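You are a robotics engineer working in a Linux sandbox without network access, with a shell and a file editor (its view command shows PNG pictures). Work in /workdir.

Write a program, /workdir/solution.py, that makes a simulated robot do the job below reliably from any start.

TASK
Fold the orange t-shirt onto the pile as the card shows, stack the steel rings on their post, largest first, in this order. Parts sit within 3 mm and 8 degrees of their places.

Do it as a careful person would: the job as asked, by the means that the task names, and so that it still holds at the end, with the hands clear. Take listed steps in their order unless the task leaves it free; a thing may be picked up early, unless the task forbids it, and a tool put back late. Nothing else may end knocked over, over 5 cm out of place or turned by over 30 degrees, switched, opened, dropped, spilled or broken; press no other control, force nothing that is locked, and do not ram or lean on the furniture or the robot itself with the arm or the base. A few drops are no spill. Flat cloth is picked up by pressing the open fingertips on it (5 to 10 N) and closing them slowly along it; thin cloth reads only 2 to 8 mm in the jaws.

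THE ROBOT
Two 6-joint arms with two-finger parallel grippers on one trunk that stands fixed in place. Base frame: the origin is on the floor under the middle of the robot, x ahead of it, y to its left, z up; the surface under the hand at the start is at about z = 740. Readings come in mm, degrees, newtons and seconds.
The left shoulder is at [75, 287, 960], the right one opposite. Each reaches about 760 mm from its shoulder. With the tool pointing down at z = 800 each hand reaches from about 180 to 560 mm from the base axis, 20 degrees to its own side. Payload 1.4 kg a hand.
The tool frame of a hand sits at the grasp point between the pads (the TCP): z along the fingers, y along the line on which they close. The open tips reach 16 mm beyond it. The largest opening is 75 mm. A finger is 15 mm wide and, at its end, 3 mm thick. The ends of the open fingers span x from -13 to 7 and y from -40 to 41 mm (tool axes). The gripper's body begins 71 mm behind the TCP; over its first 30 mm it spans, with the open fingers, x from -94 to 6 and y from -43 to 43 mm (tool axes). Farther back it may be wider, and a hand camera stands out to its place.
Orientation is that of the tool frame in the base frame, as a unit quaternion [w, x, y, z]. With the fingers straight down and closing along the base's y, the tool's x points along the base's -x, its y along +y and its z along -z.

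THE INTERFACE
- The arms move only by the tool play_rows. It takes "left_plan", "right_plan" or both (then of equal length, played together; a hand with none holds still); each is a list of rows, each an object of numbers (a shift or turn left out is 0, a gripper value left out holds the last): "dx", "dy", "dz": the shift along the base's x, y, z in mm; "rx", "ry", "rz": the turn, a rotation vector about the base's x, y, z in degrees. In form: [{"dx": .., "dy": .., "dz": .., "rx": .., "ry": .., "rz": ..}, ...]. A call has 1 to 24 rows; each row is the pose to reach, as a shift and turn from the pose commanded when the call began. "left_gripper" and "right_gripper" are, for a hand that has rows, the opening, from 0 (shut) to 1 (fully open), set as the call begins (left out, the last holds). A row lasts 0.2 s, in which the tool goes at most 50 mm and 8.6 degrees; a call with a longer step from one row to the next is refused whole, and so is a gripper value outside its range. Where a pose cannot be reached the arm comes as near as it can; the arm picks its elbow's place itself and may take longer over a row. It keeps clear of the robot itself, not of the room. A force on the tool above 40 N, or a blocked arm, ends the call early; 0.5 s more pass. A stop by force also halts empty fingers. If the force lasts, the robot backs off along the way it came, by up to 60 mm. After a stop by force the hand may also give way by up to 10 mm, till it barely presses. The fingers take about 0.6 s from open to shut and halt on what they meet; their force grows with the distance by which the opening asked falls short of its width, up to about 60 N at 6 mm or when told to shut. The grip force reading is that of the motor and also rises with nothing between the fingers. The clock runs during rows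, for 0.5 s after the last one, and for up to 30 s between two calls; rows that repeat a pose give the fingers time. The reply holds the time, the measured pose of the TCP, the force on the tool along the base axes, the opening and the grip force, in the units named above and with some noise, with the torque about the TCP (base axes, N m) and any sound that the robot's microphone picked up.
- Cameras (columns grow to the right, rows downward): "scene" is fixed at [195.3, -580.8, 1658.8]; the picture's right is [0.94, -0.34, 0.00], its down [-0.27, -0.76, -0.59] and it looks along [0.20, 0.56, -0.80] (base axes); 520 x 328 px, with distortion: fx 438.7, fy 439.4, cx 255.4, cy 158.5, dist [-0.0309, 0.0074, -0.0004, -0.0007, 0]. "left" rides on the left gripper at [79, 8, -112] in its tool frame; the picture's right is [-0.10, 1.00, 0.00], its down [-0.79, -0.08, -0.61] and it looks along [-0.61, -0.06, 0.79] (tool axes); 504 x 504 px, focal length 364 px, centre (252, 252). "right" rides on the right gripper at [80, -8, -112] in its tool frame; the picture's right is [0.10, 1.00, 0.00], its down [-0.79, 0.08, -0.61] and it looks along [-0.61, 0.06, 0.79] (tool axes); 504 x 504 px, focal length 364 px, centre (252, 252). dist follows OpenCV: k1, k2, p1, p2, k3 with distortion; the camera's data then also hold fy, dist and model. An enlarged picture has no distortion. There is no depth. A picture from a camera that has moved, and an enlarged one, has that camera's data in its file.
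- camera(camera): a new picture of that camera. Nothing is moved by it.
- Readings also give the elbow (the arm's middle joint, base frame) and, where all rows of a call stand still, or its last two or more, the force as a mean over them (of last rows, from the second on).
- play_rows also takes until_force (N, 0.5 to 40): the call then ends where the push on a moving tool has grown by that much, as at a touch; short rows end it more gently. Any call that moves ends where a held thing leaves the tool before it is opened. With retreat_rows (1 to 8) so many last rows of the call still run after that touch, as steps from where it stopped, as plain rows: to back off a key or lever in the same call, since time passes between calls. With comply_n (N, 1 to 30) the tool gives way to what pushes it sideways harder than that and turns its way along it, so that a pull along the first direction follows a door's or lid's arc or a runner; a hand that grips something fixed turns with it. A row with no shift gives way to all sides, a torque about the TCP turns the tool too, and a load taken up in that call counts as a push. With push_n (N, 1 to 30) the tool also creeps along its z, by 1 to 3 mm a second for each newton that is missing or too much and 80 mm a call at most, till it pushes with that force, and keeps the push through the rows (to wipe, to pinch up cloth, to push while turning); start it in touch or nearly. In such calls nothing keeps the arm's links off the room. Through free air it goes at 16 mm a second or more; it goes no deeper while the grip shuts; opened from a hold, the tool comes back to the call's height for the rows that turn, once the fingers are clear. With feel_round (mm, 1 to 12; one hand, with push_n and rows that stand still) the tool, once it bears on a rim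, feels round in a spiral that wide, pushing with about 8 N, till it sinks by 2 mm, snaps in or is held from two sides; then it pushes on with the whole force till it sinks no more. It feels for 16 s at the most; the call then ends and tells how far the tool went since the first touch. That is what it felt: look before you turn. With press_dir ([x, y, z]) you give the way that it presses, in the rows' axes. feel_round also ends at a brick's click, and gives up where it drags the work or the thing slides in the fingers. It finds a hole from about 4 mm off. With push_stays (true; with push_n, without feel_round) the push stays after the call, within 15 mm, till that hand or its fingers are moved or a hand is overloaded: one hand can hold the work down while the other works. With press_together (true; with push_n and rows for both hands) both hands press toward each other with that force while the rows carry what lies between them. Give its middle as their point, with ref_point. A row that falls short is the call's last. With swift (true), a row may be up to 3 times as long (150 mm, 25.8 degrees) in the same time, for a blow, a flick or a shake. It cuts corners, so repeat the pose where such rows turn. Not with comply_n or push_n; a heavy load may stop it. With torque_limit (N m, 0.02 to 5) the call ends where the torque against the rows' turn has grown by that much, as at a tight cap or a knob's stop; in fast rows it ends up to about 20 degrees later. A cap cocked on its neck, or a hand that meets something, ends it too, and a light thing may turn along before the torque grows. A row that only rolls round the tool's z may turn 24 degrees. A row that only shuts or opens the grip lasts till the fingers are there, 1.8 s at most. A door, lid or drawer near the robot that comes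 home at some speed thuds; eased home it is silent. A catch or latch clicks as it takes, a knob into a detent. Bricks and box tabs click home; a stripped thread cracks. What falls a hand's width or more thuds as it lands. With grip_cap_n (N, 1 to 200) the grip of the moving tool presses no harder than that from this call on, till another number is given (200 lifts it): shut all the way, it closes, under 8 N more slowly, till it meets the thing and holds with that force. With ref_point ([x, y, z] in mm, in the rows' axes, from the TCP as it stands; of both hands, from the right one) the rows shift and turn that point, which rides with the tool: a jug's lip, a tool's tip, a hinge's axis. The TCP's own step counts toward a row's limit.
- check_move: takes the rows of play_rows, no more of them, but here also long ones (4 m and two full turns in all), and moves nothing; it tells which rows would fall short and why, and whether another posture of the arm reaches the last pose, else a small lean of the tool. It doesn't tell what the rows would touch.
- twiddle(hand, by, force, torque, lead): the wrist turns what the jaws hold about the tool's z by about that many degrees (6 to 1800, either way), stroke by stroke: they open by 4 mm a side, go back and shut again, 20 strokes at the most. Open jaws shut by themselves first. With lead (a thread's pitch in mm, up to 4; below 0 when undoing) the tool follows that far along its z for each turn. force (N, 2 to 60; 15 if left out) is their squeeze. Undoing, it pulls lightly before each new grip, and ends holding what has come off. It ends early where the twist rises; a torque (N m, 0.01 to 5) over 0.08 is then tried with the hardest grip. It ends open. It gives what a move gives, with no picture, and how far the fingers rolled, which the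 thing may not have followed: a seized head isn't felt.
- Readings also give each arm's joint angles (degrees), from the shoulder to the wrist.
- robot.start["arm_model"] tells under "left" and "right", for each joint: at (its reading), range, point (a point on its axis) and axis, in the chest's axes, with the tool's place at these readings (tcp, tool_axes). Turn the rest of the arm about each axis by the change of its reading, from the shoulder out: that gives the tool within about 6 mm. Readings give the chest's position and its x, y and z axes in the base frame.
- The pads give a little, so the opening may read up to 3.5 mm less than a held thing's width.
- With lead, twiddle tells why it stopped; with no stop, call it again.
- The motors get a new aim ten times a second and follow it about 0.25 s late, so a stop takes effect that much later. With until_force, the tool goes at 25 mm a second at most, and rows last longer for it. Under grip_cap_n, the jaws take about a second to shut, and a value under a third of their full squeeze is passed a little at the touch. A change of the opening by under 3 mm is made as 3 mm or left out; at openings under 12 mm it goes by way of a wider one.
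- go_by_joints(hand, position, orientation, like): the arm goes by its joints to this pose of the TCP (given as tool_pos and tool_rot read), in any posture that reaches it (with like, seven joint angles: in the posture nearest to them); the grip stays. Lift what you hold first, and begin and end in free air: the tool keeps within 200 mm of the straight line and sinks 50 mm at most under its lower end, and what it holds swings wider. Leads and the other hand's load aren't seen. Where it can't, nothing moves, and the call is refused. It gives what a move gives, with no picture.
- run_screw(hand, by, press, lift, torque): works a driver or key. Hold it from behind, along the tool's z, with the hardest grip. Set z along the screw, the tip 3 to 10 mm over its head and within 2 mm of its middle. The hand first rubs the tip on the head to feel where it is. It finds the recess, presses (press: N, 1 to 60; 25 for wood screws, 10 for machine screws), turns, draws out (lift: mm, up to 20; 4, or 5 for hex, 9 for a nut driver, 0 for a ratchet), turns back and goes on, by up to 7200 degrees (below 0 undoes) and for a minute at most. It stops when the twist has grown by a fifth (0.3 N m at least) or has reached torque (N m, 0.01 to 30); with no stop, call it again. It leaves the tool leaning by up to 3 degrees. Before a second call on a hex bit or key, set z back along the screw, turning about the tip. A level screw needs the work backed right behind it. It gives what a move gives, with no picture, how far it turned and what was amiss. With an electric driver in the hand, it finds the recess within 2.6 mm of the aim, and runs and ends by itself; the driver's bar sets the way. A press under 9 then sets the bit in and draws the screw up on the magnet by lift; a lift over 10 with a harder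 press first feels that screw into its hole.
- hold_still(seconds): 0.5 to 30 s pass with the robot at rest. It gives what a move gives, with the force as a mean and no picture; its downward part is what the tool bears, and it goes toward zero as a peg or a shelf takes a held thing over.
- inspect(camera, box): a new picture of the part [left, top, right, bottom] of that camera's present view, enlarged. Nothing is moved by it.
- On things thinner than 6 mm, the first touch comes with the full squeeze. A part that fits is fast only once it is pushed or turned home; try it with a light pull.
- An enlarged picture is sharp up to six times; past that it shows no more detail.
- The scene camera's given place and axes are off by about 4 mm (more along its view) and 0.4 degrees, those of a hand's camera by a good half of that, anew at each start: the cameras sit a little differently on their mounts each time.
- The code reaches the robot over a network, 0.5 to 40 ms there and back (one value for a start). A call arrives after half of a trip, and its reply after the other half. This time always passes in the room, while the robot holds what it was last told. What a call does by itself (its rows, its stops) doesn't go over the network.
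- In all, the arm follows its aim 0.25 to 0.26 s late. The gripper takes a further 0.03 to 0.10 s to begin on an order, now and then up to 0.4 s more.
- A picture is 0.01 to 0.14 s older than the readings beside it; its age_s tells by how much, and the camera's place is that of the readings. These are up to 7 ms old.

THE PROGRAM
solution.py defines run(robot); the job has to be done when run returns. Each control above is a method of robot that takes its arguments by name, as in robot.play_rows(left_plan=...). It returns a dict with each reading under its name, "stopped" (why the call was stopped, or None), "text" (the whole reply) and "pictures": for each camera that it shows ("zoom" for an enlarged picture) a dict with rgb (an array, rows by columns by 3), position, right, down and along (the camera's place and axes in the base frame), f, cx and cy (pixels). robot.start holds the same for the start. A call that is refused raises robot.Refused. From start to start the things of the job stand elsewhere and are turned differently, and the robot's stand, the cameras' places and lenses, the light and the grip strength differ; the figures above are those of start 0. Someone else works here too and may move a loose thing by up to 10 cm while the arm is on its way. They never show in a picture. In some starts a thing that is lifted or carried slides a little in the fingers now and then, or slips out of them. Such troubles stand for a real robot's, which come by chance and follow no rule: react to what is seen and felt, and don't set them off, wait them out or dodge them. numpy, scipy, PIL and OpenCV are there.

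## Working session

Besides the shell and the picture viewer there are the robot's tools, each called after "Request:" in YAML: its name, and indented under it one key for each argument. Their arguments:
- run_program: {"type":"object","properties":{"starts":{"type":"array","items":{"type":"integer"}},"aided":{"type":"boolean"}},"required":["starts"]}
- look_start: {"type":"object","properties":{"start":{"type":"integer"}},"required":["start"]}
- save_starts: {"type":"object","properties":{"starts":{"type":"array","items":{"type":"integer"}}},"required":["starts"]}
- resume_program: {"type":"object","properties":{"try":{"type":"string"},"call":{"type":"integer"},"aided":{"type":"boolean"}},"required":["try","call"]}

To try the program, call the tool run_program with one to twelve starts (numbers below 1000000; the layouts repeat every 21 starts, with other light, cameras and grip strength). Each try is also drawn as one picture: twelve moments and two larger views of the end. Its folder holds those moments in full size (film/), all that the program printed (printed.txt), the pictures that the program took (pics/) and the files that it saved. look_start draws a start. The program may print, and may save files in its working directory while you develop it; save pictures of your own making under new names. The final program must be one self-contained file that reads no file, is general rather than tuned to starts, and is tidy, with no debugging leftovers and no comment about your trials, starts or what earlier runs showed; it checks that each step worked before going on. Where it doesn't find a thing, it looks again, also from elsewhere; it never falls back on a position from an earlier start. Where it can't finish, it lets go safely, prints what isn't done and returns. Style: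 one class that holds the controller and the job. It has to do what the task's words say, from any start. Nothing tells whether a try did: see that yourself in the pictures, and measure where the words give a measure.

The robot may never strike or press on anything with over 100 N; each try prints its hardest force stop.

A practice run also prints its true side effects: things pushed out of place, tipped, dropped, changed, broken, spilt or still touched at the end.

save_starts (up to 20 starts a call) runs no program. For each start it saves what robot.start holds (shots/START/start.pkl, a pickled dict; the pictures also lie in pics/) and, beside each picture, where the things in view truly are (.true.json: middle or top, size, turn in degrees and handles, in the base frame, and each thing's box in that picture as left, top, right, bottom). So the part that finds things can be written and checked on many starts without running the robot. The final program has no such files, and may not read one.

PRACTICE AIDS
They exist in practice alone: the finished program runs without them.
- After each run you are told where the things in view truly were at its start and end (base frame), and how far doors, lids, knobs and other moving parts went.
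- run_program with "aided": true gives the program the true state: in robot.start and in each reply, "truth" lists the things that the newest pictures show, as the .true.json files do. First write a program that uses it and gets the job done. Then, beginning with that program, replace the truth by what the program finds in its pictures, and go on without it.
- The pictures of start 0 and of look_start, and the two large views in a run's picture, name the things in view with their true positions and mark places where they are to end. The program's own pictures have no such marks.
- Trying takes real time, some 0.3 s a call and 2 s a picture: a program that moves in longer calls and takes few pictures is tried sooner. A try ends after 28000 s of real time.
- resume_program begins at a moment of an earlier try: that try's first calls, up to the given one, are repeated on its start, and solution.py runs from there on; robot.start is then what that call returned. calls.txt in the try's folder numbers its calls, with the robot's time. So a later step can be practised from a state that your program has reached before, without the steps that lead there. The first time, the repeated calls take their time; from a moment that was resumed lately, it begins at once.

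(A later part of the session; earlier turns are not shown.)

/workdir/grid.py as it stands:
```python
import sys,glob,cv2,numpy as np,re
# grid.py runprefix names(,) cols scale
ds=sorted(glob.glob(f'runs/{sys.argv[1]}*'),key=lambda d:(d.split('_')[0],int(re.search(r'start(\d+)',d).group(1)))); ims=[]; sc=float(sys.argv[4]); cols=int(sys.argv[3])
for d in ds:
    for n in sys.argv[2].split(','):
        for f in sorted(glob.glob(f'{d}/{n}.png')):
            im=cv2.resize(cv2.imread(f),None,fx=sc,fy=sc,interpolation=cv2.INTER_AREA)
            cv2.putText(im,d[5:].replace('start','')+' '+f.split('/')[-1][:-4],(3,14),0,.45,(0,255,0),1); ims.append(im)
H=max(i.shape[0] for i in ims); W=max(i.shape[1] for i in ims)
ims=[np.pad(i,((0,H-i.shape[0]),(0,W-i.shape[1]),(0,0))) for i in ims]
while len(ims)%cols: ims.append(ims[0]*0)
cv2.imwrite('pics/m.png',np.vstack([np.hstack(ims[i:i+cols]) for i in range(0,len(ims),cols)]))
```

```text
truly, at the end (base frame, mm): orange t-shirt middle [276.0, -141.0, 793.0], its own corners (two of the hem, then the upper outer ends) [[388.0, -56.0, 785.0], [345.0, -212.0, 784.0], [329.0, -90.0, 793.0], [327.0, -172.0, 792.0]], the middle of its top edge [397.0, -120.0, 783.0], 31% lying open; large ballast ring middle [578.0, -137.0, 746.0], turned 79.0 degrees; medium ballast ring middle [623.0, 83.0, 746.0], turned -89.0 degrees; small ballast ring middle [494.0, -263.0, 746.0], turned -98.0 degrees; tiny ballast ring middle [567.0, -254.0, 746.0], turned -172.0 degrees; probe box middle [230.0, -360.0, 755.0], turned -87.0 degrees; gauge block box middle [320.0, -360.0, 754.0], turned -94.0 degrees; folded orange t-shirt middle [296.0, -151.0, 771.0], turned -90.0 degrees; folded orange t-shirt middle [307.0, -148.0, 750.0], turned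 -93.0 degrees; load cell box middle [410.0, -360.0, 760.0], turned -85.0 degrees; brown carton left bottom flap middle [250.0, -560.0, 748.0], turned to 0.0 degrees (shut 90.0, open 0.0); brown carton left wall middle [335.0, -560.0, 748.0], turned to 2.0 degrees (shut 90.0, open 0.0); address label middle [560.0, -380.0, 815.0], turned -90.0 degrees; brown carton front bottom flap middle [246.0, -595.0, 742.0], turned to 0.0 degrees (shut 90.0, open 0.0); brown carton left top flap middle [420.0, -560.0, 748.0], turned to 0.0 degrees (shut 90.0, open 0.0); brown carton middle [335.0, -595.0, 742.0], turned -90.0 degrees
truly, parts that move: brown carton left bottom flap turns from 90 (shut) to 0 (open) degrees: 0 at the start, 0 to 0 on the way, 0 at the end; brown carton left wall turns from 90 (shut) to 0 (open) degrees: 2 at the start, 2 to 2 on the way, 2 at the end; brown carton front bottom flap turns from 90 (shut) to 0 (open) degrees: 0 at the start, 0 to 0 on the way, 0 at the end; brown carton left top flap turns from 90 (shut) to 0 (open) degrees: 0 at the start, 0 to 0 on the way, 0 at the end; brown carton front top flap turns from 90 (shut) to 0 (open) degrees: 0 at the start, 0 to 0 on the way, 0 at the end; brown carton back bottom flap turns from 90 (shut) to 0 (open) degrees: 0 at the start, 0 to 0 on the way, 0 at the end

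start 1670: the program ran to its end; ended at 267 s after 191 calls; force stops 0; side effects: none; picture: runs/030_start1670/film.png
truly, at the start (base frame, mm): orange t-shirt middle [424.0, 227.0, 742.0], its own corners (two of the hem, then the upper outer ends) [[204.0, 46.0, 742.0], [182.0, 378.0, 742.0], [522.0, 487.0, 743.0], [555.0, -17.0, 743.0]], the middle of its top edge [626.0, 241.0, 742.0], 100% lying open; large ballast ring middle [491.0, -247.0, 746.0], turned -111.0 degrees; medium ballast ring middle [591.0, -194.0, 746.0], turned -174.0 degrees; small ballast ring middle [594.0, -306.0, 746.0], turned -123.0 degrees; tiny ballast ring middle [520.0, -316.0, 746.0], turned -101.0 degrees; folded orange t-shirt middle [293.0, -240.0, 771.0], turned -88.0 degrees; folded orange t-shirt middle [303.0, -235.0, 750.0], turned -91.0 degrees; gauge block box middle [320.0, -460.0, 754.0], turned -94.0 degrees; probe box middle [230.0, -460.0, 755.0], turned -87.0 degrees; load cell box middle [410.0, -460.0, 760.0], turned -85.0 degrees; address label middle [560.0, -480.0, 815.0], turned -90.0 degrees; label feeder middle [586.0, -480.0, 777.0], turned -90.0 degrees
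truly, at the end (base frame, mm): orange t-shirt middle [282.0, -237.0, 794.0], its own corners (two of the hem, then the upper outer ends) [[375.0, -148.0, 789.0], [355.0, -281.0, 791.0], [343.0, -218.0, 787.0], [379.0, -202.0, 784.0]], the middle of its top edge [394.0, -251.0, 783.0], 31% lying open; large ballast ring middle [491.0, -247.0, 746.0], turned -111.0 degrees; medium ballast ring middle [591.0, -194.0, 746.0], turned -174.0 degrees; small ballast ring middle [594.0, -306.0, 746.0], turned -123.0 degrees; tiny ballast ring middle [520.0, -316.0, 746.0], turned -101.0 degrees; folded orange t-shirt middle [292.0, -240.0, 771.0], turned -88.0 degrees; folded orange t-shirt middle [303.0, -235.0, 750.0], turned -91.0 degrees; probe box middle [230.0, -460.0, 755.0], turned -87.0 degrees; gauge block box middle [320.0, -460.0, 754.0], turned -94.0 degrees; load cell box middle [410.0, -460.0, 760.0], turned -85.0 degrees; address label middle [560.0, -480.0, 815.0], turned -90.0 degrees; brown carton left bottom flap middle [250.0, -660.0, 748.0], turned to 0.0 degrees (shut 90.0, open 0.0); label feeder middle [586.0, -480.0, 777.0], turned -90.0 degrees; brown carton left wall middle [335.0, -660.0, 748.0], turned to 2.0 degrees (shut 90.0, open 0.0); brown carton left top flap middle [420.0, -660.0, 748.0], turned to 0.0 degrees (shut 90.0, open 0.0)
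truly, parts that move: brown carton left wall turns from 90 (shut) to 0 (open) degrees: 2 at the start, 2 to 2 on the way, 2 at the end; brown carton left top flap turns from 90 (shut) to 0 (open) degrees: 0 at the start, 0 to 0 on the way, 0 at the end; brown carton left bottom flap turns from 90 (shut) to 0 (open) degrees: 0 at the start, 0 to 0 on the way, 0 at the end; brown carton front bottom flap turns from 90 (shut) to 0 (open) degrees: 0 at the start, 0 to 0 on the way, 0 at the end

start 1692: the program ran to its end; ended at 268 s after 188 calls; force stops 0; side effects: none; picture: runs/030_start1692/film.png
truly, at the start (base frame, mm): orange t-shirt middle [418.0, 311.0, 742.0], its own corners (two of the hem, then the upper outer ends) [[199.0, 128.0, 742.0], [175.0, 460.0, 742.0], [514.0, 571.0, 743.0], [551.0, 67.0, 743.0]], the middle of its top edge [620.0, 326.0, 742.0], 100% lying open; large ballast ring middle [514.0, -241.0, 746.0], turned -34.0 degrees; medium ballast ring middle [600.0, -14.0, 746.0], turned 71.0 degrees; small ballast ring middle [494.0, -150.0, 746.0], turned 54.0 degrees; tiny ballast ring middle [592.0, -126.0, 746.0], turned 91.0 degrees; folded orange t-shirt middle [284.0, -126.0, 771.0], turned -90.0 degrees; folded orange t-shirt middle [294.0, -123.0, 750.0], turned -92.0 degrees; gauge block box middle [320.0, -360.0, 754.0], turned -94.0 degrees; probe box middle [230.0, -360.0, 755.0], turned -87.0 degrees; load cell box middle [410.0, -360.0, 760.0], turned -85.0 degrees; address label middle [560.0, -380.0, 815.0], turned -90.0 degrees; label feeder middle [586.0, -380.0, 777.0], turned -90.0 degrees
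truly, at the end (base frame, mm): orange t-shirt middle [289.0, -104.0, 790.0], its own corners (two of the hem, then the upper outer ends) [[348.0, -3.0, 746.0], [368.0, -207.0, 797.0], [341.0, -61.0, 786.0], [345.0, -146.0, 796.0]], the middle of its top edge [408.0, -79.0, 763.0], 31% lying open; large ballast ring middle [514.0, -241.0, 746.0], turned -34.0 degrees; medium ballast ring middle [600.0, -14.0, 746.0], turned 71.0 degrees; small ballast ring middle [494.0, -150.0, 746.0], turned 54.0 degrees; tiny ballast ring middle [592.0, -126.0, 746.0], turned 91.0 degrees; probe box middle [230.0, -360.0, 755.0], turned -87.0 degrees; gauge block box middle [320.0, -360.0, 754.0], turned -94.0 degrees; folded orange t-shirt middle [283.0, -126.0, 771.0], turned -90.0 degrees; folded orange t-shirt middle [294.0, -123.0, 750.0], turned -92.0 degrees; load cell box middle [410.0, -360.0, 760.0], turned -85.0 degrees; brown carton left bottom flap middle [250.0, -560.0, 748.0], turned to 0.0 degrees (shut 90.0, open 0.0); brown carton left wall middle [335.0, -560.0, 748.0], turned to 2.0 degrees (shut 90.0, open 0.0); address label middle [560.0, -380.0, 815.0], turned -90.0 degrees; brown carton front bottom flap middle [246.0, -595.0, 742.0], turned to 0.0 degrees (shut 90.0, open 0.0); brown carton left top flap middle [420.0, -560.0, 748.0], turned to 0.0 degrees (shut 90.0, open 0.0); brown carton middle [335.0, -595.0, 742.0], turned -90.0 degrees
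truly, parts that move: brown carton front bottom flap turns from 90 (shut) to 0 (open) degrees: 0 at the start, 0 to 0 on the way, 0 at the end; brown carton left wall turns from 90 (shut) to 0 (open) degrees: 2 at the start, 2 to 2 on the way, 2 at the end; brown carton left top flap turns from 90 (shut) to 0 (open) degrees: 0 at the start, 0 to 0 on the way, 0 at the end; brown carton left bottom flap turns from 90 (shut) to 0 (open) degrees: 0 at the start, 0 to 0 on the way, 0 at the end

start 1715: the program ran to its end; ended at 280 s after 203 calls; force stops 0; side effects: dummy tee is still touched; picture: runs/030_start1715/film.png
truly, at the start (base frame, mm): orange t-shirt middle [409.0, 221.0, 742.0], its own corners (two of the hem, then the upper outer ends) [[189.0, 40.0, 742.0], [167.0, 373.0, 742.0], [507.0, 481.0, 743.0], [540.0, -23.0, 743.0]], the middle of its top edge [611.0, 234.0, 742.0], 100% lying open; large ballast ring middle [552.0, -105.0, 746.0], turned 111.0 degrees; medium ballast ring middle [530.0, -307.0, 746.0], turned 14.0 degrees; small ballast ring middle [604.0, -299.0, 746.0], turned 34.0 degrees; tiny ballast ring middle [606.0, -206.0, 746.0], turned -111.0 degrees; folded orange t-shirt middle [290.0, -202.0, 771.0], turned -89.0 degrees; folded orange t-shirt middle [300.0, -198.0, 750.0], turned -92.0 degrees; gauge block box middle [320.0, -410.0, 754.0], turned -94.0 degrees; load cell box middle [410.0, -410.0, 760.0], turned -85.0 degrees; probe box middle [230.0, -410.0, 755.0], turned -87.0 degrees; address label middle [560.0, -430.0, 815.0], turned -90.0 degrees; label feeder middle [586.0, -430.0, 777.0], turned -90.0 degrees; brown carton left wall middle [335.0, -610.0, 748.0], turned to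 2.0 degrees (shut 90.0, open 0.0)
truly, at the end (base frame, mm): orange t-shirt middle [274.0, -193.0, 793.0], its own corners (two of the hem, then the upper outer ends) [[338.0, -111.0, 782.0], [342.0, -259.0, 789.0], [358.0, -200.0, 787.0], [347.0, -187.0, 792.0]], the middle of its top edge [403.0, -176.0, 783.0], 31% lying open; large ballast ring middle [552.0, -105.0, 746.0], turned 111.0 degrees; medium ballast ring middle [530.0, -307.0, 746.0], turned 14.0 degrees; small ballast ring middle [604.0, -299.0, 746.0], turned 34.0 degrees; tiny ballast ring middle [606.0, -206.0, 746.0], turned -111.0 degrees; folded orange t-shirt middle [290.0, -202.0, 771.0], turned -89.0 degrees; folded orange t-shirt middle [300.0, -198.0, 750.0], turned -92.0 degrees; probe box middle [230.0, -410.0, 755.0], turned -87.0 degrees; gauge block box middle [320.0, -410.0, 754.0], turned -94.0 degrees; load cell box middle [410.0, -410.0, 760.0], turned -85.0 degrees; address label middle [560.0, -430.0, 815.0], turned -90.0 degrees; brown carton left bottom flap middle [250.0, -610.0, 748.0], turned to 0.0 degrees (shut 90.0, open 0.0); brown carton left wall middle [335.0, -610.0, 748.0], turned to 2.0 degrees (shut 90.0, open 0.0); brown carton left top flap middle [420.0, -610.0, 748.0], turned to 0.0 degrees (shut 90.0, open 0.0); label feeder middle [586.0, -430.0, 777.0], turned -90.0 degrees; brown carton front bottom flap middle [246.0, -645.0, 742.0], turned to 0.0 degrees (shut 90.0, open 0.0)
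truly, parts that move: brown carton left wall turns from 90 (shut) to 0 (open) degrees: 2 at the start, 2 to 2 on the way, 2 at the end; brown carton left bottom flap turns from 90 (shut) to 0 (open) degrees: 0 at the start, 0 to 0 on the way, 0 at the end; brown carton front bottom flap turns from 90 (shut) to 0 (open) degrees: 0 at the start, 0 to 0 on the way, 0 at the end; brown carton left top flap turns from 90 (shut) to 0 (open) degrees: 0 at the start, 0 to 0 on the way, 0 at the end; brown carton front top flap turns from 90 (shut) to 0 (open) degrees: 0 at the start, 0 to 0 on the way, 0 at the end; brown carton back bottom flap turns from 90 (shut) to 0 (open) degrees: 0 at the start, 0 to 0 on the way, 0 at the end

start 1740: the program ran to its end; ended at 264 s after 184 calls; force stops 0; side effects: dummy tee is still touched; picture: runs/030_start1740/film.png
truly, at the start (base frame, mm): orange t-shirt middle [429.0, 319.0, 742.0], its own corners (two of the hem, then the upper outer ends) [[205.0, 143.0, 742.0], [190.0, 476.0, 742.0], [533.0, 577.0, 743.0], [555.0, 72.0, 743.0]], the middle of its top edge [632.0, 328.0, 742.0], 100% lying open; large ballast ring middle [500.0, -172.0, 746.0], turned -149.0 degrees; medium ballast ring middle [581.0, -50.0, 746.0], turned 150.0 degrees; small ballast ring middle [587.0, -274.0, 746.0], turned 142.0 degrees; tiny ballast ring middle [490.0, 4.0, 746.0], turned -142.0 degrees; brown carton left bottom flap middle [250.0, -560.0, 748.0], turned to 0.0 degrees (shut 90.0, open 0.0); probe box middle [230.0, -360.0, 755.0], turned -87.0 degrees; brown carton left wall middle [335.0, -560.0, 748.0], turned to 2.0 degrees (shut 90.0, open 0.0); gauge block box middle [320.0, -360.0,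 754.0], turned -94.0 degrees; brown carton front bottom flap middle [246.0, -595.0, 742.0], turned to 0.0 degrees (shut 90.0, open 0.0); brown carton middle [335.0, -595.0, 742.0], turned -90.0 degrees; load cell box middle [410.0, -360.0, 760.0], turned -85.0 degrees; brown carton left top flap middle [420.0, -560.0, 748.0], turned to 0.0 degrees (shut 90.0, open 0.0); brown carton front top flap middle [424.0, -595.0, 742.0], turned to 0.0 degrees (shut 90.0, open 0.0); folded orange t-shirt middle [295.0, -117.0, 771.0], turned -96.0 degrees; folded orange t-shirt middle [305.0, -120.0, 750.0], turned -99.0 degrees
truly, at the end (base frame, mm): orange t-shirt middle [278.0, -128.0, 793.0], its own corners (two of the hem, then the upper outer ends) [[394.0, -51.0, 791.0], [334.0, -175.0, 789.0], [348.0, -119.0, 787.0], [335.0, -175.0, 797.0]], the middle of its top edge [401.0, -163.0, 783.0], 30% lying open; large ballast ring middle [500.0, -172.0, 746.0], turned -149.0 degrees; medium ballast ring middle [581.0, -50.0, 746.0], turned 150.0 degrees; small ballast ring middle [587.0, -274.0, 746.0], turned 142.0 degrees; tiny ballast ring middle [490.0, 4.0, 746.0], turned -142.0 degrees; folded orange t-shirt middle [295.0, -117.0, 771.0], turned -96.0 degrees; folded orange t-shirt middle [305.0, -120.0, 750.0], turned -99.0 degrees; probe box middle [230.0, -360.0, 755.0], turned -87.0 degrees; gauge block box middle [320.0, -360.0, 754.0], turned -94.0 degrees; load cell box middle [410.0, -360.0, 760.0], turned -85.0 degrees; brown carton left bottom flap middle [250.0, -560.0, 748.0], turned to 0.0 degrees (shut 90.0, open 0.0); brown carton left wall middle [335.0, -560.0, 748.0], turned to 2.0 degrees (shut 90.0, open 0.0); address label middle [560.0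, -380.0, 815.0], turned -90.0 degrees; brown carton front bottom flap middle [246.0, -595.0, 742.0], turned to 0.0 degrees (shut 90.0, open 0.0); brown carton left top flap middle [420.0, -560.0, 748.0], turned to 0.0 degrees (shut 90.0, open 0.0); brown carton middle [335.0, -595.0, 742.0], turned -90.0 degrees
truly, parts that move: brown carton left bottom flap turns from 90 (shut) to 0 (open) degrees: 0 at the start, 0 to 0 on the way, 0 at the end; brown carton left wall turns from 90 (shut) to 0 (open) degrees: 2 at the start, 2 to 2 on the way, 2 at the end; brown carton front bottom flap turns from 90 (shut) to 0 (open) degrees: 0 at the start, 0 to 0 on the way, 0 at the end; brown carton left top flap turns from 90 (shut) to 0 (open) degrees: 0 at the start, 0 to 0 on the way, 0 at the end; brown carton front top flap turns from 90 (shut) to 0 (open) degrees: 0 at the start, 0 to 0 on the way, 0 at the end; brown carton back bottom flap turns from 90 (shut) to 0 (open) degrees: 0 at the start, 0 to 0 on the way, 0 at the end; brown carton back wall turns from 90 (shut) to 0 (open) degrees: 178 at the start, 178 to 178 on the way, 178 at the end; brown carton back top flap turns from 90 (shut) to 0 (open) degrees: 0 at the start, 0 to 0 on the way, 0 at the end

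start 1762: the program ran to its end; ended at 264 s after 180 calls; force stops 0; side effects: dummy tee is still touched; picture: runs/030_start1762/film.png
truly, at the start (base frame, mm): orange t-shirt middle [415.0, 208.0, 742.0], its own corners (two of the hem, then the upper outer ends) [[191.0, 32.0, 742.0], [177.0, 365.0, 742.0], [519.0, 465.0, 743.0], [540.0, -39.0, 743.0]], the middle of its top edge [618.0, 217.0, 742.0], 100% lying open; large ballast ring middle [540.0, -295.0, 746.0], turned -19.0 degrees; medium ballast ring middle [658.0, -5.0, 746.0], turned -61.0 degrees; small ballast ring middle [620.0, -196.0, 746.0], turned 16.0 degrees; tiny ballast ring middle [490.0, -411.0, 746.0], turned -135.0 degrees; folded orange t-shirt middle [305.0, -255.0, 771.0], turned -84.0 degrees; folded orange t-shirt middle [317.0, -246.0, 750.0], turned -86.0 degrees; gauge block box middle [320.0, -460.0, 754.0], turned -94.0 degrees; probe box middle [230.0, -460.0, 755.0], turned -87.0 degrees; load cell box middle [410.0, -460.0, 760.0], turned -85.0 degrees; address label middle [560.0, -480.0, 815.0], turned -90.0 degrees; label feeder middle [586.0, -480.0, 777.0], turned -90.0 degrees
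truly, at the end (base frame, mm): orange t-shirt middle [274.0, -258.0, 795.0], its own corners (two of the hem, then the upper outer ends) [[354.0, -190.0, 788.0], [378.0, -303.0, 786.0], [359.0, -237.0, 793.0], [320.0, -245.0, 798.0]], the middle of its top edge [372.0, -211.0, 789.0], 27% lying open; large ballast ring middle [540.0, -295.0, 746.0], turned -19.0 degrees; medium ballast ring middle [658.0, -5.0, 746.0], turned -61.0 degrees; small ballast ring middle [620.0, -196.0, 746.0], turned 16.0 degrees; tiny ballast ring middle [490.0, -411.0, 746.0], turned -135.0 degrees; folded orange t-shirt middle [304.0, -255.0, 771.0], turned -84.0 degrees; folded orange t-shirt middle [317.0, -246.0, 750.0], turned -86.0 degrees; probe box middle [230.0, -460.0, 755.0], turned -87.0 degrees; gauge block box middle [320.0, -460.0, 754.0], turned -94.0 degrees; load cell box middle [410.0, -460.0, 760.0], turned -85.0 degrees; address label middle [560.0, -480.0, 815.0], turned -90.0 degrees; brown carton left bottom flap middle [250.0, -660.0, 748.0], turned to 0.0 degrees (shut 90.0, open 0.0); brown carton left wall middle [335.0, -660.0, 748.0], turned to 2.0 degrees (shut 90.0, open 0.0); label feeder middle [586.0, -480.0, 777.0], turned -90.0 degrees; brown carton left top flap middle [420.0, -660.0, 748.0], turned to 0.0 degrees (shut 90.0, open 0.0); brown carton front bottom flap middle [246.0, -695.0, 742.0], turned to 0.0 degrees (shut 90.0, open 0.0)
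truly, parts that move: brown carton left wall turns from 90 (shut) to 0 (open) degrees: 2 at the start, 2 to 2 on the way, 2 at the end; brown carton left bottom flap turns from 90 (shut) to 0 (open) degrees: 0 at the start, 0 to 0 on the way, 0 at the end; brown carton left top flap turns from 90 (shut) to 0 (open) degrees: 0 at the start, 0 to 0 on the way, 0 at the end; brown carton front bottom flap turns from 90 (shut) to 0 (open) degrees: 0 at the start, 0 to 0 on the way, 0 at the end; brown carton back bottom flap turns from 90 (shut) to 0 (open) degrees: 0 at the start, 0 to 0 on the way, 0 at the end; brown carton back wall turns from 90 (shut) to 0 (open) degrees: 178 at the start, 178 to 178 on the way, 178 at the end; brown carton front top flap turns from 90 (shut) to 0 (open) degrees: 0 at the start, 0 to 0 on the way, 0 at the end
```

```bash
cd /workdir && cat dev/c.py dev/base.py; for s in 1512 1534 1556; do echo == $s; cat runs/030_start$s/printed.txt | cut -c1-220; done
```

```text
class C(Dev):
    k=0; tag=''
    def T(s):
        t=s.truth('orange t-shirt'); s.lastT=t or getattr(s,'lastT',None); return s.lastT
    def tl(s,pose=None):
        t=s.T(); P=np.array(t['own_corners']+[t['neck']],float)
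        if pose is not None: P[:,:2]=s.local(pose,P)
        return (P-[0,0,740]).astype(int).tolist(),'top',t['top_z']-740
    def keep(s,name,view):
        s.k+=1; pickle.dump(dict(view,rgb=view['rgb'].astype(np.uint8),truth=s.state.get('truth'),poses={h:s.pose(h) for h in HANDS},shirt=s.shirt,pile=s.pile),open(f'v{s.k:03d}_{name}.pkl','wb'))
    def look(s,c,box=None):
        v=Job.look(s,c,box); s.keep(s.tag+c,v); return v
    def snapshot(s,name,hands=HANDS):
        ims=[s.cam(h)['rgb'][:330] for h in hands]; save(name+'.png',np.vstack(ims)[::-1,::-1])
    def top(s,view,name,z,xs=(150,710),ys=(0,450),base=740,marks=()):
        im=s.from_above(view,view['rgb'],z,xs,ys)[0].clip(0,255).astype(np.uint8).copy()
        for pose,outline in marks:
            o,ax=s.frame(pose); P=o[:2]+outline@ax[:2,:2].T-[xs[0],ys[0]]; cv2.polylines(im,[np.int32(P[:,::-1])],True,(0,0,255),1)
        im=im[::-1,::-1].copy(); cv2.putText(im,f"top {s.T()['top_z']-base:.0f}",(5,len(im)-8),0,.9,(0,0,255),2); save(name+'.png',im)
    no=0
    def overview(s,y):
        v=Job.overview(s,y); s.top(v,f'o{s.no}',748); print(f'o{s.no}',*s.tl()); s.no+=1; return v
    def follow_shirt(s):
        v=Job.follow_shirt(s); P=s.local(s.shirt,s.ground(v,s.rim(v),745)); P=P[(P[:,1]<0)&(P[:,1]>-200)]
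        print('  shirt',s.shirt,'fold',[int(-P[abs(P[:,0]-u)<8,1].min(initial=0)) for u in (20,140,260,340,400)]); return v
    def measure(s,*a):
        p,z,r=Job.measure(s,*a); P=s.local(p,r); P=P[abs(P[:,1])<190]
        us=np.linspace(-z[0]/2+20,z[0]/2-35,5)
        print('  box',p,z,'ends',np.percentile(P[:,0],(1,99)),'L',[int(P[abs(P[:,0]-u)<8,1].max(initial=0)) for u in us],'R',[int(-P[abs(P[:,0]-u)<8,1].min(initial=0)) for u in us]); return p,z,r
    def fit_part(s,v,outline,pose,spot):
        r=Job.fit_part(s,v,outline,pose,spot); print('  cuff',r if r is None else s.local(pose,r)-spot); return r
    def true_pose(s):
        t=s.T(); c=np.array(t['own_corners']); o=(c[0]+c[1])/2; return A(*o[:2],heading(t['neck']-o))
    def fit_outline(s,*a,**k):
        r=Job.fit_outline(s,*a,**k); print('  outline',r[0],r[1].ravel()); return r
    def take_edge(s,*a):
        r=Job.take_edge(s,*a); s.snapshot(s.tag+'0'); print('  held',r if r is None else np.array(r).round().tolist(),*s.tl(a[0])); return r
    def brief(s,tag,hands):
        print(f'  [{s.n}] {tag} t={s.state["clock"]} rt={time.time()-s.t0:.0f}',*[f"| {s.pose(h)[0]} e{s.miss(h)} z{s.pose(h)[1][:2,2].round(1)} Fz{s.state[h+'_force'][2]} o{s.opening(h)}" for h in hands])
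    def touch_down(s,t,*a,**k):
        r=Job.touch_down(s,t,*a,**k); s.brief('down',t); return r
    def pinch(s,t,*a):
        if s.tag in('h','t'): s.snapshot(s.tag+'p')
        r=Job.pinch(s,t,*a); s.brief('shut',t)
        return r
    def corner(s,*a):
        r=Job.corner(s,*a); print('  corner',r,end=''); return r
    def shove(s,*a):
        Job.shove(s,*a); print('  shoved',a)
    def fold_hem(s,hem,*a):
        s.check('hem'); s.tag='h'; s.ref=hem; r=Job.fold_hem(s,hem,*a); s.tag=''; return r
    def turn_over(s,*a):
        s.check('turn'); s.tag='t'; s.ref=s.tp; s.ref0=a[0]; print('  turn',a); r=Job.turn_over(s,*a); s.tag=''; return r
    def carry(s,*a,**k):
        r=Job.carry(s,*a,**k); s.brief('carried',HANDS)
        if len(a[0])==3 and s.tag=='t': s.snapshot('tl'); print('  lifted',*s.tl(s.ref0))
        if len(a[0])==9 and s.tag=='t': s.snapshot('tm')
        if k.get('hold')==3: save('hang.png',s.scene()['rgb'].astype(np.uint8)); s.snapshot('t1'); print('  hang',*s.tl(s.ref))
        return r
    def let_go(s,hands,*a):
        s.brief('laid',hands)
        if len(hands)==2:
            s.snapshot(s.tag+'2'); print('  laid',*s.tl(s.ref))
            if s.tag=='t': s.tag='laid'; s.look('left'); s.look('right'); s.tag='t'
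        Job.let_go(s,hands,*a)
        if len(hands)==2: s.snapshot(s.tag+'3'); print('  freed',*s.tl(s.ref))
    def fold_side(s,side,cuff):
        r=Job.fold_side(s,side,cuff); s.cam('left'); print('  turned',side,r,*s.tl(s.shirt)); return r
    def rect(s,tag):
        s.cam('right'); t=s.T(); print(' ',tag,'top',t['top_z']-782,s.local(s.tp,np.array(t['corners'])).astype(int).tolist(),'neck',s.tl(s.tp)[0][4])
    def pat(s):
        o,ax=s.frame(s.pile); h='right'; s.park('left'); rot=attitude(s.pile[2],0,-20)
        for u,v in ((-72,-22),(-72,22),(-72,-45),(-72,45)):
            p=o+ax@(u,v,62)
            s.travel({h:(p+50*UP,rot)},OPEN); Job.touch_down(s,{h:(p,rot)},5,LEVEL); z=s.pose(h)[0][2]; s.move({h:(p+50*UP,rot)},pace=30); s.rect(f'pat {u} {v} z{z:.0f}')
    def stroke(s):
        o,ax=s.frame(s.pile); h='right'; s.park('left'); rot=attitude(s.pile[2],0,-30)
        for v in (-25,25):
            a,b=o+ax@(-20,v,42+30),o+ax@(-108,v,42+22)
            s.travel({h:(a+45*UP,rot)},OPEN); s.move({h:(a,rot)},pace=15); s.move({h:(b,rot)},pace=12); s.move({h:(b+55*UP,rot)},pace=25); s.move({h:(a+55*UP,rot)}); s.rect(f'stroke {v}')
    def print_in(s,*a):
        r=Job.print_in(s,*a); print('  print',r); return r
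    def find_pile(s):
        s.tag='p'; Job.find_pile(s); s.tag=''; print('pile',s.pile,'true',s.tp,'err',s.local(s.tp,s.pile),round(s.pile[2]-s.tp[2],1))
    def call(s,name,**a):
        r=Dev.call(s,name,**a)
        for t in r.get('truth',[]):
            if t['name'].startswith('folded') and t['centre'][2]>765: s.tp=A(*t['centre'][:2],t['yaw']+90)
        return r
    def pile_view(s,name):
        s.park('left')
        s.travel({'right':(A(s.pile[0]-10,s.pile[1]-55,1010),turn([0,-10,0])@attitude(-90,0,-33))},OPEN,hold=1,point=TCP); s.tag=name; v=s.look('right'); s.tag=''
        return v
    def result(s,name='res'):
        v=s.pile_view(name); x,y=s.pile[:2].astype(int); s.top(v,name,800,(x-170,x+170),(y-170,y+170),782)
        t=s.T(); print('RESULT rect',s.local(s.tp,np.array(t['corners'])).astype(int).tolist(),'own',*s.tl(s.tp))
    def side_view(s):
        x,y=s.pile[:2]; s.park('right'); s.travel({'left':(A(x+10,y+200,825),attitude(-90,0,35))},OPEN,hold=1); save('side.png',s.cam('left')['rgb'][60:400][::-1,::-1])

# ---------------------------------------------------------------- dev
import os,sys,time,pickle
np.set_printoptions(precision=1, suppress=True, linewidth=170)
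A=vec; rv=turn
def quiet(): sys.stdout=open('log.txt','w',buffering=1)
def startno(): return int(os.getcwd().split('start')[1].split('_')[0])
def save(name,rgb): cv2.imwrite(name,np.ascontiguousarray(rgb[...,::-1]))
def proj(pic,P):
    d=np.atleast_2d(P)-pic['position']
    z=d@pic['along']; x=d@pic['right']/z; y=d@pic['down']/z
    if 'dist' in pic:
        k1,k2,p1,p2,k3=pic['dist']; r2=x*x+y*y; g=1+k1*r2+k2*r2**2+k3*r2**3
        x,y=x*g+2*p1*x*y+p2*(r2+2*x*x),y*g+p1*(r2+2*y*y)+2*p2*x*y
    return np.c_[pic['f']*x+pic['cx'],pic.get('fy',pic['f'])*y+pic['cy']]
class Dev(Job):
    n=0; t0=time.time()
    def call(s,name,**a):
        r=Job.call(s,name,**a); s.n+=1
        if r.get('stopped'): print('STOP',s.n,r['stopped'])
        ex={k:v for k,v in r.items() if not k.startswith(('left_','right_','chest','stop','hardest')) and 'joints allow' not in k and 'own' not in k and k not in('clock','text','pictures','truth','arm_model','taken')}
        if ex: print('NOTE',s.n,str(ex)[:300])
        return r
    def cam(s,c): return s.call('camera',camera=c)['pictures'][c]
    def zoom(s,box,c='scene'): return s.call('inspect',camera=c,box=[int(b) for b in box])['pictures']['zoom']
    def tcp(s,h): return np.array(s.state[h+'_tool_pos'],float)
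    def truth(s,name):
        for t in s.state.get('truth',[]):
            if t['name']==name: return t
    def log(s,tag,h='left'):
        st=s.state; p,R=s.pose(h); g,G=s.pose(h,s.goal[h])
        print(f"[{s.n}] {tag} t={st['clock']} rt={time.time()-s.t0:.0f} tip={p} err={p-g} {turn_of(R@G.T)} z={R[:,2].round(2).tolist()} F={st[h+'_force']} o={st[h+'_opening']}",flush=True)
    def check(s,name):
        d={k:v for k,v in s.__dict__.items() if k!='robot'}; d['state']={k:v for k,v in s.state.items() if k!='pictures'}
        pickle.dump(d,open(f'ck_{name}.pkl','wb')); print('CHECK',name,s.n)
    @classmethod
    def resume(c,robot,path):
        s=c.__new__(c); s.__dict__.update(pickle.load(open(path,'rb'))); s.robot=robot; s.state.update(robot.start); return s
== 1512
== 1534
== 1556
```

```bash
cd /workdir && python3 grid.py 030 res,res2 6 0.62
```

```text
(no output)
```

View /workdir/pics/m.png

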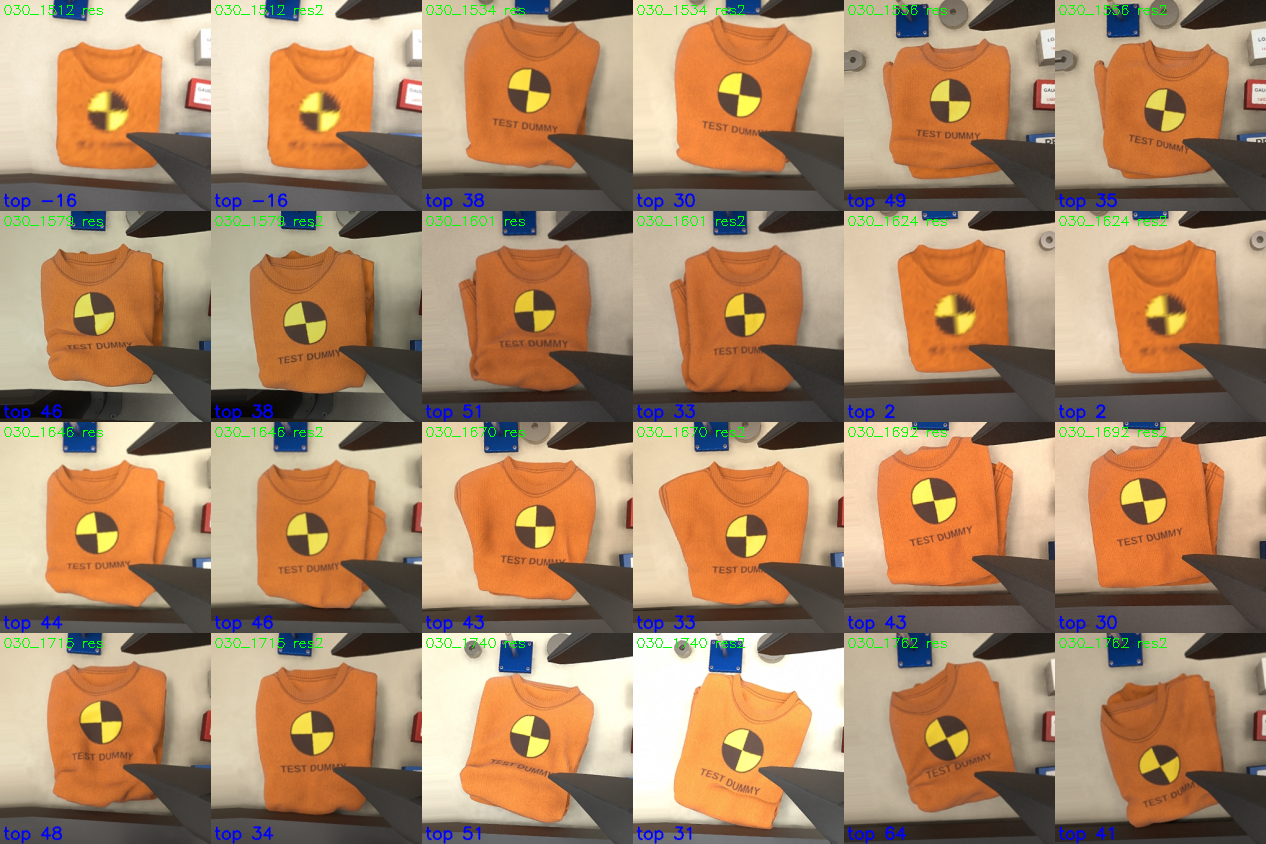

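```bash
cd /workdir && for d in runs/030_*; do echo == $d; grep -E "^\{|^pile|UNFIN|Trace|Error|RESULT|pat |stroke |STOP" $d/log.txt | cut -c1-200; done
```

```text
== runs/030_start1512
{'short': 64, 'force': 10, 'bite': 34, 'low': 32, 'open': 50}
pile [ 281.1 -166.7    3.7] true [ 288. -175.    3.] err [-6.5  8.6] 0.7
UNFINISHED a sleeve could not be folded in
RESULT rect [[-72, 635], [-77, 390], [347, 377], [276, 711]] own [[-64, 406, 6], [-72, 635, 2], [276, 711, 2], [290, 484, 23], [354, 457, 2]] top 26.0
  pat -72 -22 z777 top -16.0 [[-72, 635], [-77, 390], [347, 377], [276, 711]] neck [354, 457, 2]
  pat -72 22 z777 top -16.0 [[-71, 635], [-76, 390], [348, 377], [277, 711]] neck [355, 457, 2]
  pat -72 -45 z777 top -16.0 [[-71, 636], [-76, 391], [348, 378], [277, 712]] neck [355, 458, 2]
  pat -72 45 z777 top -16.0 [[-71, 636], [-76, 391], [348, 378], [277, 712]] neck [355, 458, 2]
  stroke -25 top -16.0 [[-71, 636], [-76, 391], [348, 378], [277, 712]] neck [355, 458, 2]
  stroke 25 top -16.0 [[-71, 636], [-76, 391], [348, 378], [277, 712]] neck [355, 458, 2]
RESULT rect [[-71, 636], [-76, 391], [348, 378], [277, 712]] own [[-63, 407, 6], [-71, 636, 2], [277, 712, 2], [291, 485, 23], [355, 458, 2]] top 26.0
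== runs/030_start1534
{'short': 64, 'force': 10, 'bite': 34, 'low': 48, 'open': 75}
pile [289.6 -77.6   1. ] true [292. -92.  -1.] err [-2.6 14.3] 2.0
RESULT rect [[-105, -65], [94, -101], [109, 105], [-87, 106]] own [[71, 114, 11], [66, -42, 51], [61, 40, 48], [77, -5, 49], [120, -2, 38]] top 80.0
  stroke -25 top 36.0 [[-112, -63], [93, -102], [108, 104], [-87, 107]] neck [119, -3, 40]
  stroke 25 top 35.0 [[-112, -63], [93, -102], [109, 104], [-88, 108]] neck [119, -3, 40]
  pat -72 -22 z786 top 34.0 [[-110, -64], [91, -102], [108, 104], [-88, 108]] neck [118, -3, 41]
  pat -72 22 z789 top 32.0 [[-110, -64], [91, -102], [108, 103], [-89, 108]] neck [118, -3, 41]
  pat -72 -45 z784 top 32.0 [[-111, -64], [91, -102], [107, 103], [-89, 108]] neck [117, -3, 42]
  pat -72 45 z785 top 30.0 [[-111, -64], [91, -101], [108, 104], [-94, 107]] neck [116, -2, 43]
RESULT rect [[-111, -64], [91, -101], [108, 104], [-95, 107]] own [[72, 114, 11], [64, -44, 50], [59, 41, 48], [73, -4, 48], [116, -2, 43]] top 72.0
== runs/030_start1556
{'short': 64, 'force': 10, 'bite': 34, 'low': 64, 'open': 50}
pile [ 285.7 -172.6    1.8] true [ 288. -162.    4.] err [ -3.  -10.4] -2.2
RESULT rect [[-71, 89], [-89, -77], [105, -106], [98, 115]] own [[104, 97, 34], [96, -80, 44], [52, 9, 54], [72, -22, 60], [120, -18, 32]] top 91.0
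  pat -72 -22 z790 top 48.0 [[-75, 87], [-87, -78], [105, -106], [98, 115]] neck [120, -18, 32]
  pat -72 22 z788 top 40.0 [[-78, 87], [-89, -74], [105, -106], [99, 115]] neck [120, -18, 31]
  pat -72 -45 z783 top 40.0 [[-77, 89], [-90, -73], [105, -107], [100, 114]] neck [120, -19, 32]
  pat -72 45 z788 top 35.0 [[-71, 95], [-90, -73], [104, -107], [100, 114]] neck [119, -19, 32]
  stroke -25 top 36.0 [[-103, -71], [82, -122], [106, 106], [-76, 92]] neck [108, -38, 43]
  stroke 25 top 35.0 [[-103, -71], [82, -122], [106, 106], [-78, 92]] neck [109, -38, 43]
RESULT rect [[-103, -71], [82, -122], [106, 106], [-78, 92]] own [[107, 97, 37], [93, -82, 47], [51, 7, 54], [66, -28, 60], [109, -38, 43]] top 77.0
== runs/030_start1579
{'short': 64, 'force': 10, 'bite': 42, 'low': 32, 'open': 75}
pile [ 341.3 -229.8    4.5] true [ 341. -236.    3.] err [0.6 6.2] 1.5
RESULT rect [[-102, 86], [-108, -62], [94, -68], [83, 118]] own [[70, 75, 45], [46, -42, 43], [58, 17, 46], [18, -3, 77], [98, 31, 43]] top 88.0
  stroke -25 top 45.0 [[-103, 90], [-115, -61], [93, -69], [83, 117]] neck [98, 30, 43]
  stroke 25 top 41.0 [[-120, 91], [-121, -63], [92, -62], [71, 121]] neck [91, 37, 43]
  pat -72 -22 z785 top 37.0 [[-120, 91], [-118, -65], [92, -62], [72, 121]] neck [91, 37, 43]
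  pat -72 22 z787 top 38.0 [[-120, 91], [-119, -64], [92, -62], [72, 121]] neck [91, 37, 43]
  pat -72 -45 z784 top 38.0 [[-120, 91], [-120, -63], [91, -62], [71, 121]] neck [91, 37, 43]
  pat -72 45 z786 top 38.0 [[-121, 92], [-120, -63], [91, -62], [71, 122]] neck [90, 37, 43]
RESULT rect [[-121, 92], [-120, -63], [91, -62], [71, 122]] own [[67, 78, 45], [46, -42, 43], [57, 18, 47], [7, -4, 69], [90, 37, 43]] top 80.0
== runs/030_start1601
{'short': 64, 'force': 10, 'bite': 42, 'low': 48, 'open': 50}
pile [ 281.2 -102.8    1.7] true [285. -98.   2.] err [-3.9 -4.7] -0.3
RESULT rect [[-90, 87], [-105, -93], [98, -108], [104, 79]] own [[66, 98, 52], [51, -46, 46], [56, 8, 45], [53, -16, 51], [115, -21, 42]] top 93.0
  pat -72 -22 z790 top 50.0 [[-86, 89], [-102, -89], [98, -107], [104, 80]] neck [115, -20, 42]
  pat -72 22 z790 top 35.0 [[-100, 83], [-104, -89], [98, -108], [104, 79]] neck [115, -21, 42]
  pat -72 -45 z787 top 35.0 [[-101, 84], [-105, -89], [98, -107], [104, 80]] neck [115, -20, 42]
  pat -72 45 z788 top 35.0 [[-100, 85], [-106, -89], [98, -107], [104, 80]] neck [115, -20, 42]
  stroke -25 top 35.0 [[-99, 85], [-110, -86], [99, -108], [105, 80]] neck [116, -20, 42]
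  stroke 25 top 33.0 [[-105, 88], [-110, -86], [93, -113], [99, 83]] neck [112, -16, 43]
RESULT rect [[-105, 88], [-110, -86], [93, -113], [99, 83]] own [[66, 99, 51], [52, -45, 45], [57, 10, 45], [51, -14, 51], [112, -16, 43]] top 75.0
== runs/030_start1624
{'short': 64, 'force': 10, 'bite': 42, 'low': 64, 'open': 75}
pile [282.3 -97.2   3.9] true [ 287. -106.    2.] err [-4.4  9. ] 1.9
RESULT rect [[-92, 384], [-42, 217], [137, 267], [95, 443]] own [[-53, 363, 26], [-16, 243, 32], [0, 374, 9], [-7, 316, 10], [-74, 297, 2]] top 44.0
  stroke -25 top 2.0 [[-92, 384], [-42, 217], [137, 267], [95, 443]] neck [-74, 297, 2]
  stroke 25 top 2.0 [[-92, 384], [-42, 217], [137, 267], [95, 443]] neck [-74, 297, 2]
  pat -72 -22 z773 top 2.0 [[-92, 384], [-42, 217], [137, 267], [95, 443]] neck [-74, 297, 2]
  pat -72 22 z774 top 2.0 [[-92, 384], [-42, 217], [137, 267], [95, 443]] neck [-74, 297, 2]
  pat -72 -45 z772 top 2.0 [[-91, 384], [-41, 217], [138, 267], [96, 443]] neck [-73, 297, 2]
  pat -72 45 z773 top 2.0 [[-91, 385], [-41, 218], [138, 268], [96, 444]] neck [-73, 298, 2]
RESULT rect [[-91, 385], [-41, 218], [138, 268], [96, 444]] own [[-52, 364, 26], [-15, 244, 32], [1, 375, 9], [-6, 317, 10], [-73, 298, 2]] top 44.0
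== runs/030_start1646
{'short': 64, 'force': 14, 'bite': 34, 'low': 32, 'open': 50}
pile [ 295.8 -152.4   -0.9] true [ 297. -151.    0.] err [-1.2 -1.4] -0.9
RESULT rect [[-105, 83], [-108, -66], [96, -76], [84, 116]] own [[91, 96, 45], [52, -60, 45], [32, 61, 53], [32, -21, 54], [100, 32, 43]] top 86.0
  pat -72 -22 z787 top 40.0 [[-107, 82], [-114, -62], [96, -77], [85, 116]] neck [101, 31, 43]
  pat -72 22 z787 top 42.0 [[-109, 83], [-109, -66], [95, -77], [85, 116]] neck [101, 31, 43]
  pat -72 -45 z783 top 42.0 [[-110, 84], [-110, -66], [95, -77], [85, 116]] neck [101, 31, 43]
  pat -72 45 z787 top 42.0 [[-111, 85], [-110, -66], [95, -77], [85, 116]] neck [101, 32, 43]
  stroke -25 top 46.0 [[-111, 85], [-117, -60], [95, -77], [85, 116]] neck [101, 31, 43]
  stroke 25 top 46.0 [[-112, 87], [-118, -61], [94, -77], [85, 116]] neck [101, 31, 43]
RESULT rect [[-112, 87], [-118, -61], [94, -77], [85, 116]] own [[92, 95, 45], [49, -61, 44], [33, 61, 53], [31, -21, 52], [101, 31, 43]] top 88.0
== runs/030_start1670
{'short': 64, 'force': 14, 'bite': 34, 'low': 48, 'open': 75}
pile [ 288.1 -240.2    1.6] true [ 293. -240.    2.] err [-4.9 -0. ] -0.4
RESULT rect [[-113, -59], [82, -113], [92, 117], [-86, 86]] own [[86, 79, 46], [62, -43, 51], [51, 20, 48], [100, 29, 43], [114, -22, 42]] top 85.0
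  stroke -25 top 42.0 [[-119, -60], [81, -115], [92, 116], [-87, 86]] neck [111, -22, 43]
  stroke 25 top 36.0 [[-110, 79], [-124, -62], [82, -111], [69, 132]] neck [99, -12, 43]
  pat -72 -22 z788 top 36.0 [[-110, 75], [-120, -64], [84, -112], [70, 132]] neck [100, -12, 43]
  pat -72 22 z791 top 36.0 [[-108, 76], [-121, -62], [83, -111], [72, 132]] neck [101, -13, 43]
  pat -72 -45 z786 top 36.0 [[-122, -63], [82, -112], [72, 132], [-108, 77]] neck [100, -14, 43]
  pat -72 45 z786 top 33.0 [[-122, -62], [82, -112], [72, 131], [-103, 82]] neck [101, -14, 43]
RESULT rect [[-122, -62], [82, -112], [72, 131], [-103, 82]] own [[86, 89, 49], [61, -43, 51], [51, 20, 47], [88, 34, 44], [101, -14, 43]] top 75.0
== runs/030_start1692
{'short': 64, 'force': 14, 'bite': 34, 'low': 64, 'open': 50}
pile [ 281.7 -109.6    6.6] true [ 284. -126.    0.] err [-2.3 16.4] 6.6
RESULT rect [[-100, 90], [-76, -78], [139, -50], [100, 127]] own [[64, 122, 5], [84, -82, 57], [58, 65, 46], [61, -21, 56], [124, 47, 23]] top 85.0
  pat -72 -22 z787 top 43.0 [[-100, 90], [-83, -78], [139, -50], [100, 127]] neck [124, 47, 23]
  pat -72 22 z791 top 35.0 [[-104, 91], [-83, -76], [139, -50], [100, 127]] neck [124, 47, 23]
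  pat -72 -45 z786 top 35.0 [[-104, 90], [-82, -79], [140, -50], [101, 127]] neck [126, 47, 23]
  pat -72 45 z790 top 30.0 [[-105, 97], [-82, -78], [140, -49], [101, 126]] neck [125, 47, 23]
  stroke -25 top 30.0 [[-105, 97], [-83, -79], [140, -49], [101, 126]] neck [125, 47, 23]
  stroke 25 top 30.0 [[-107, 97], [-83, -79], [140, -49], [101, 126]] neck [125, 47, 23]
RESULT rect [[-107, 97], [-83, -79], [140, -49], [101, 126]] own [[65, 123, 6], [85, -81, 57], [58, 65, 46], [62, -20, 56], [125, 47, 23]] top 72.0
== runs/030_start1715
{'short': 64, 'force': 14, 'bite': 42, 'low': 32, 'open': 75}
pile [ 284.9 -193.5    1.4] true [ 290. -202.    1.] err [-4.9  8.6] 0.4
RESULT rect [[-97, 81], [-103, -69], [108, -85], [98, 110]] own [[50, 90, 42], [53, -54, 50], [71, 0, 46], [61, 15, 52], [119, 22, 37]] top 90.0
  stroke -25 top 41.0 [[-112, 77], [-117, -63], [108, -86], [97, 109]] neck [119, 22, 38]
  stroke 25 top 34.0 [[-122, 79], [-118, -63], [110, -82], [93, 113]] neck [115, 25, 42]
  pat -72 -22 z788 top 34.0 [[-122, 79], [-117, -64], [109, -83], [93, 113]] neck [115, 25, 42]
  pat -72 22 z788 top 33.0 [[-121, 80], [-118, -64], [109, -83], [94, 113]] neck [115, 25, 42]
  pat -72 -45 z783 top 34.0 [[-122, 80], [-118, -65], [107, -86], [94, 111]] neck [113, 23, 43]
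  pat -72 45 z786 top 34.0 [[-122, 80], [-118, -66], [107, -85], [93, 112]] neck [113, 24, 43]
RESULT rect [[-122, 80], [-118, -66], [107, -85], [93, 112]] own [[49, 90, 42], [49, -57, 49], [68, 0, 47], [57, 14, 52], [113, 24, 43]] top 76.0
== runs/030_start1740
{'short': 64, 'force': 14, 'bite': 42, 'low': 48, 'open': 50}
pile [ 290.8 -127.4   -7.1] true [ 295. -117.   -6.] err [ -3.1 -10.8] -1.1
RESULT rect [[-106, -81], [97, -107], [108, 81], [-88, 73]] own [[90, 78, 48], [47, -51, 47], [53, 5, 47], [53, -47, 60], [118, -18, 36]] top 93.0
  pat -72 -22 z795 top 43.0 [[-111, -82], [97, -108], [108, 80], [-91, 72]] neck [118, -18, 36]
  pat -72 22 z793 top 38.0 [[-112, -80], [97, -108], [108, 80], [-97, 76]] neck [118, -19, 36]
  pat -72 -45 z791 top 38.0 [[-109, -83], [96, -109], [109, 79], [-97, 77]] neck [118, -20, 36]
  pat -72 45 z791 top 38.0 [[-114, -79], [96, -109], [109, 79], [-95, 77]] neck [118, -20, 36]
  stroke -25 top 33.0 [[-126, -81], [80, -121], [115, 63], [-98, 78]] neck [110, -34, 43]
  stroke 25 top 31.0 [[-126, -81], [80, -121], [112, 61], [-103, 77]] neck [109, -34, 43]
RESULT rect [[-126, -81], [80, -121], [112, 61], [-103, 77]] own [[91, 75, 51], [44, -53, 49], [52, 3, 47], [44, -53, 57], [109, -34, 43]] top 73.0
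== runs/030_start1762
{'short': 64, 'force': 14, 'bite': 42, 'low': 64, 'open': 75}
pile [ 303.9 -256.6    5.5] true [ 305. -255.    6.] err [-1.2 -1.5] -0.5
RESULT rect [[-108, 46], [-94, -94], [118, -67], [98, 94]] own [[60, 58, 44], [66, -53, 45], [61, 14, 45], [36, 14, 62], [101, 39, 43]] top 106.0
  stroke -25 top 42.0 [[-129, 66], [-110, -89], [87, -74], [51, 107]] neck [77, 27, 46]
  stroke 25 top 47.0 [[-137, 63], [-111, -89], [84, -68], [37, 110]] neck [70, 33, 49]
  pat -72 -22 z789 top 43.0 [[-135, 64], [-111, -89], [84, -72], [44, 105]] neck [71, 34, 49]
  pat -72 22 z788 top 41.0 [[-136, 64], [-111, -89], [85, -74], [68, 90]] neck [71, 34, 49]
  pat -72 -45 z785 top 42.0 [[-136, 64], [-111, -89], [84, -74], [69, 90]] neck [73, 34, 49]
  pat -72 45 z787 top 41.0 [[-136, 64], [-111, -89], [85, -74], [69, 92]] neck [72, 36, 49]
RESULT rect [[-136, 64], [-111, -89], [85, -74], [69, 92]] own [[57, 59, 48], [68, -55, 46], [57, 12, 53], [16, 8, 58], [72, 36, 49]] top 83.0
```

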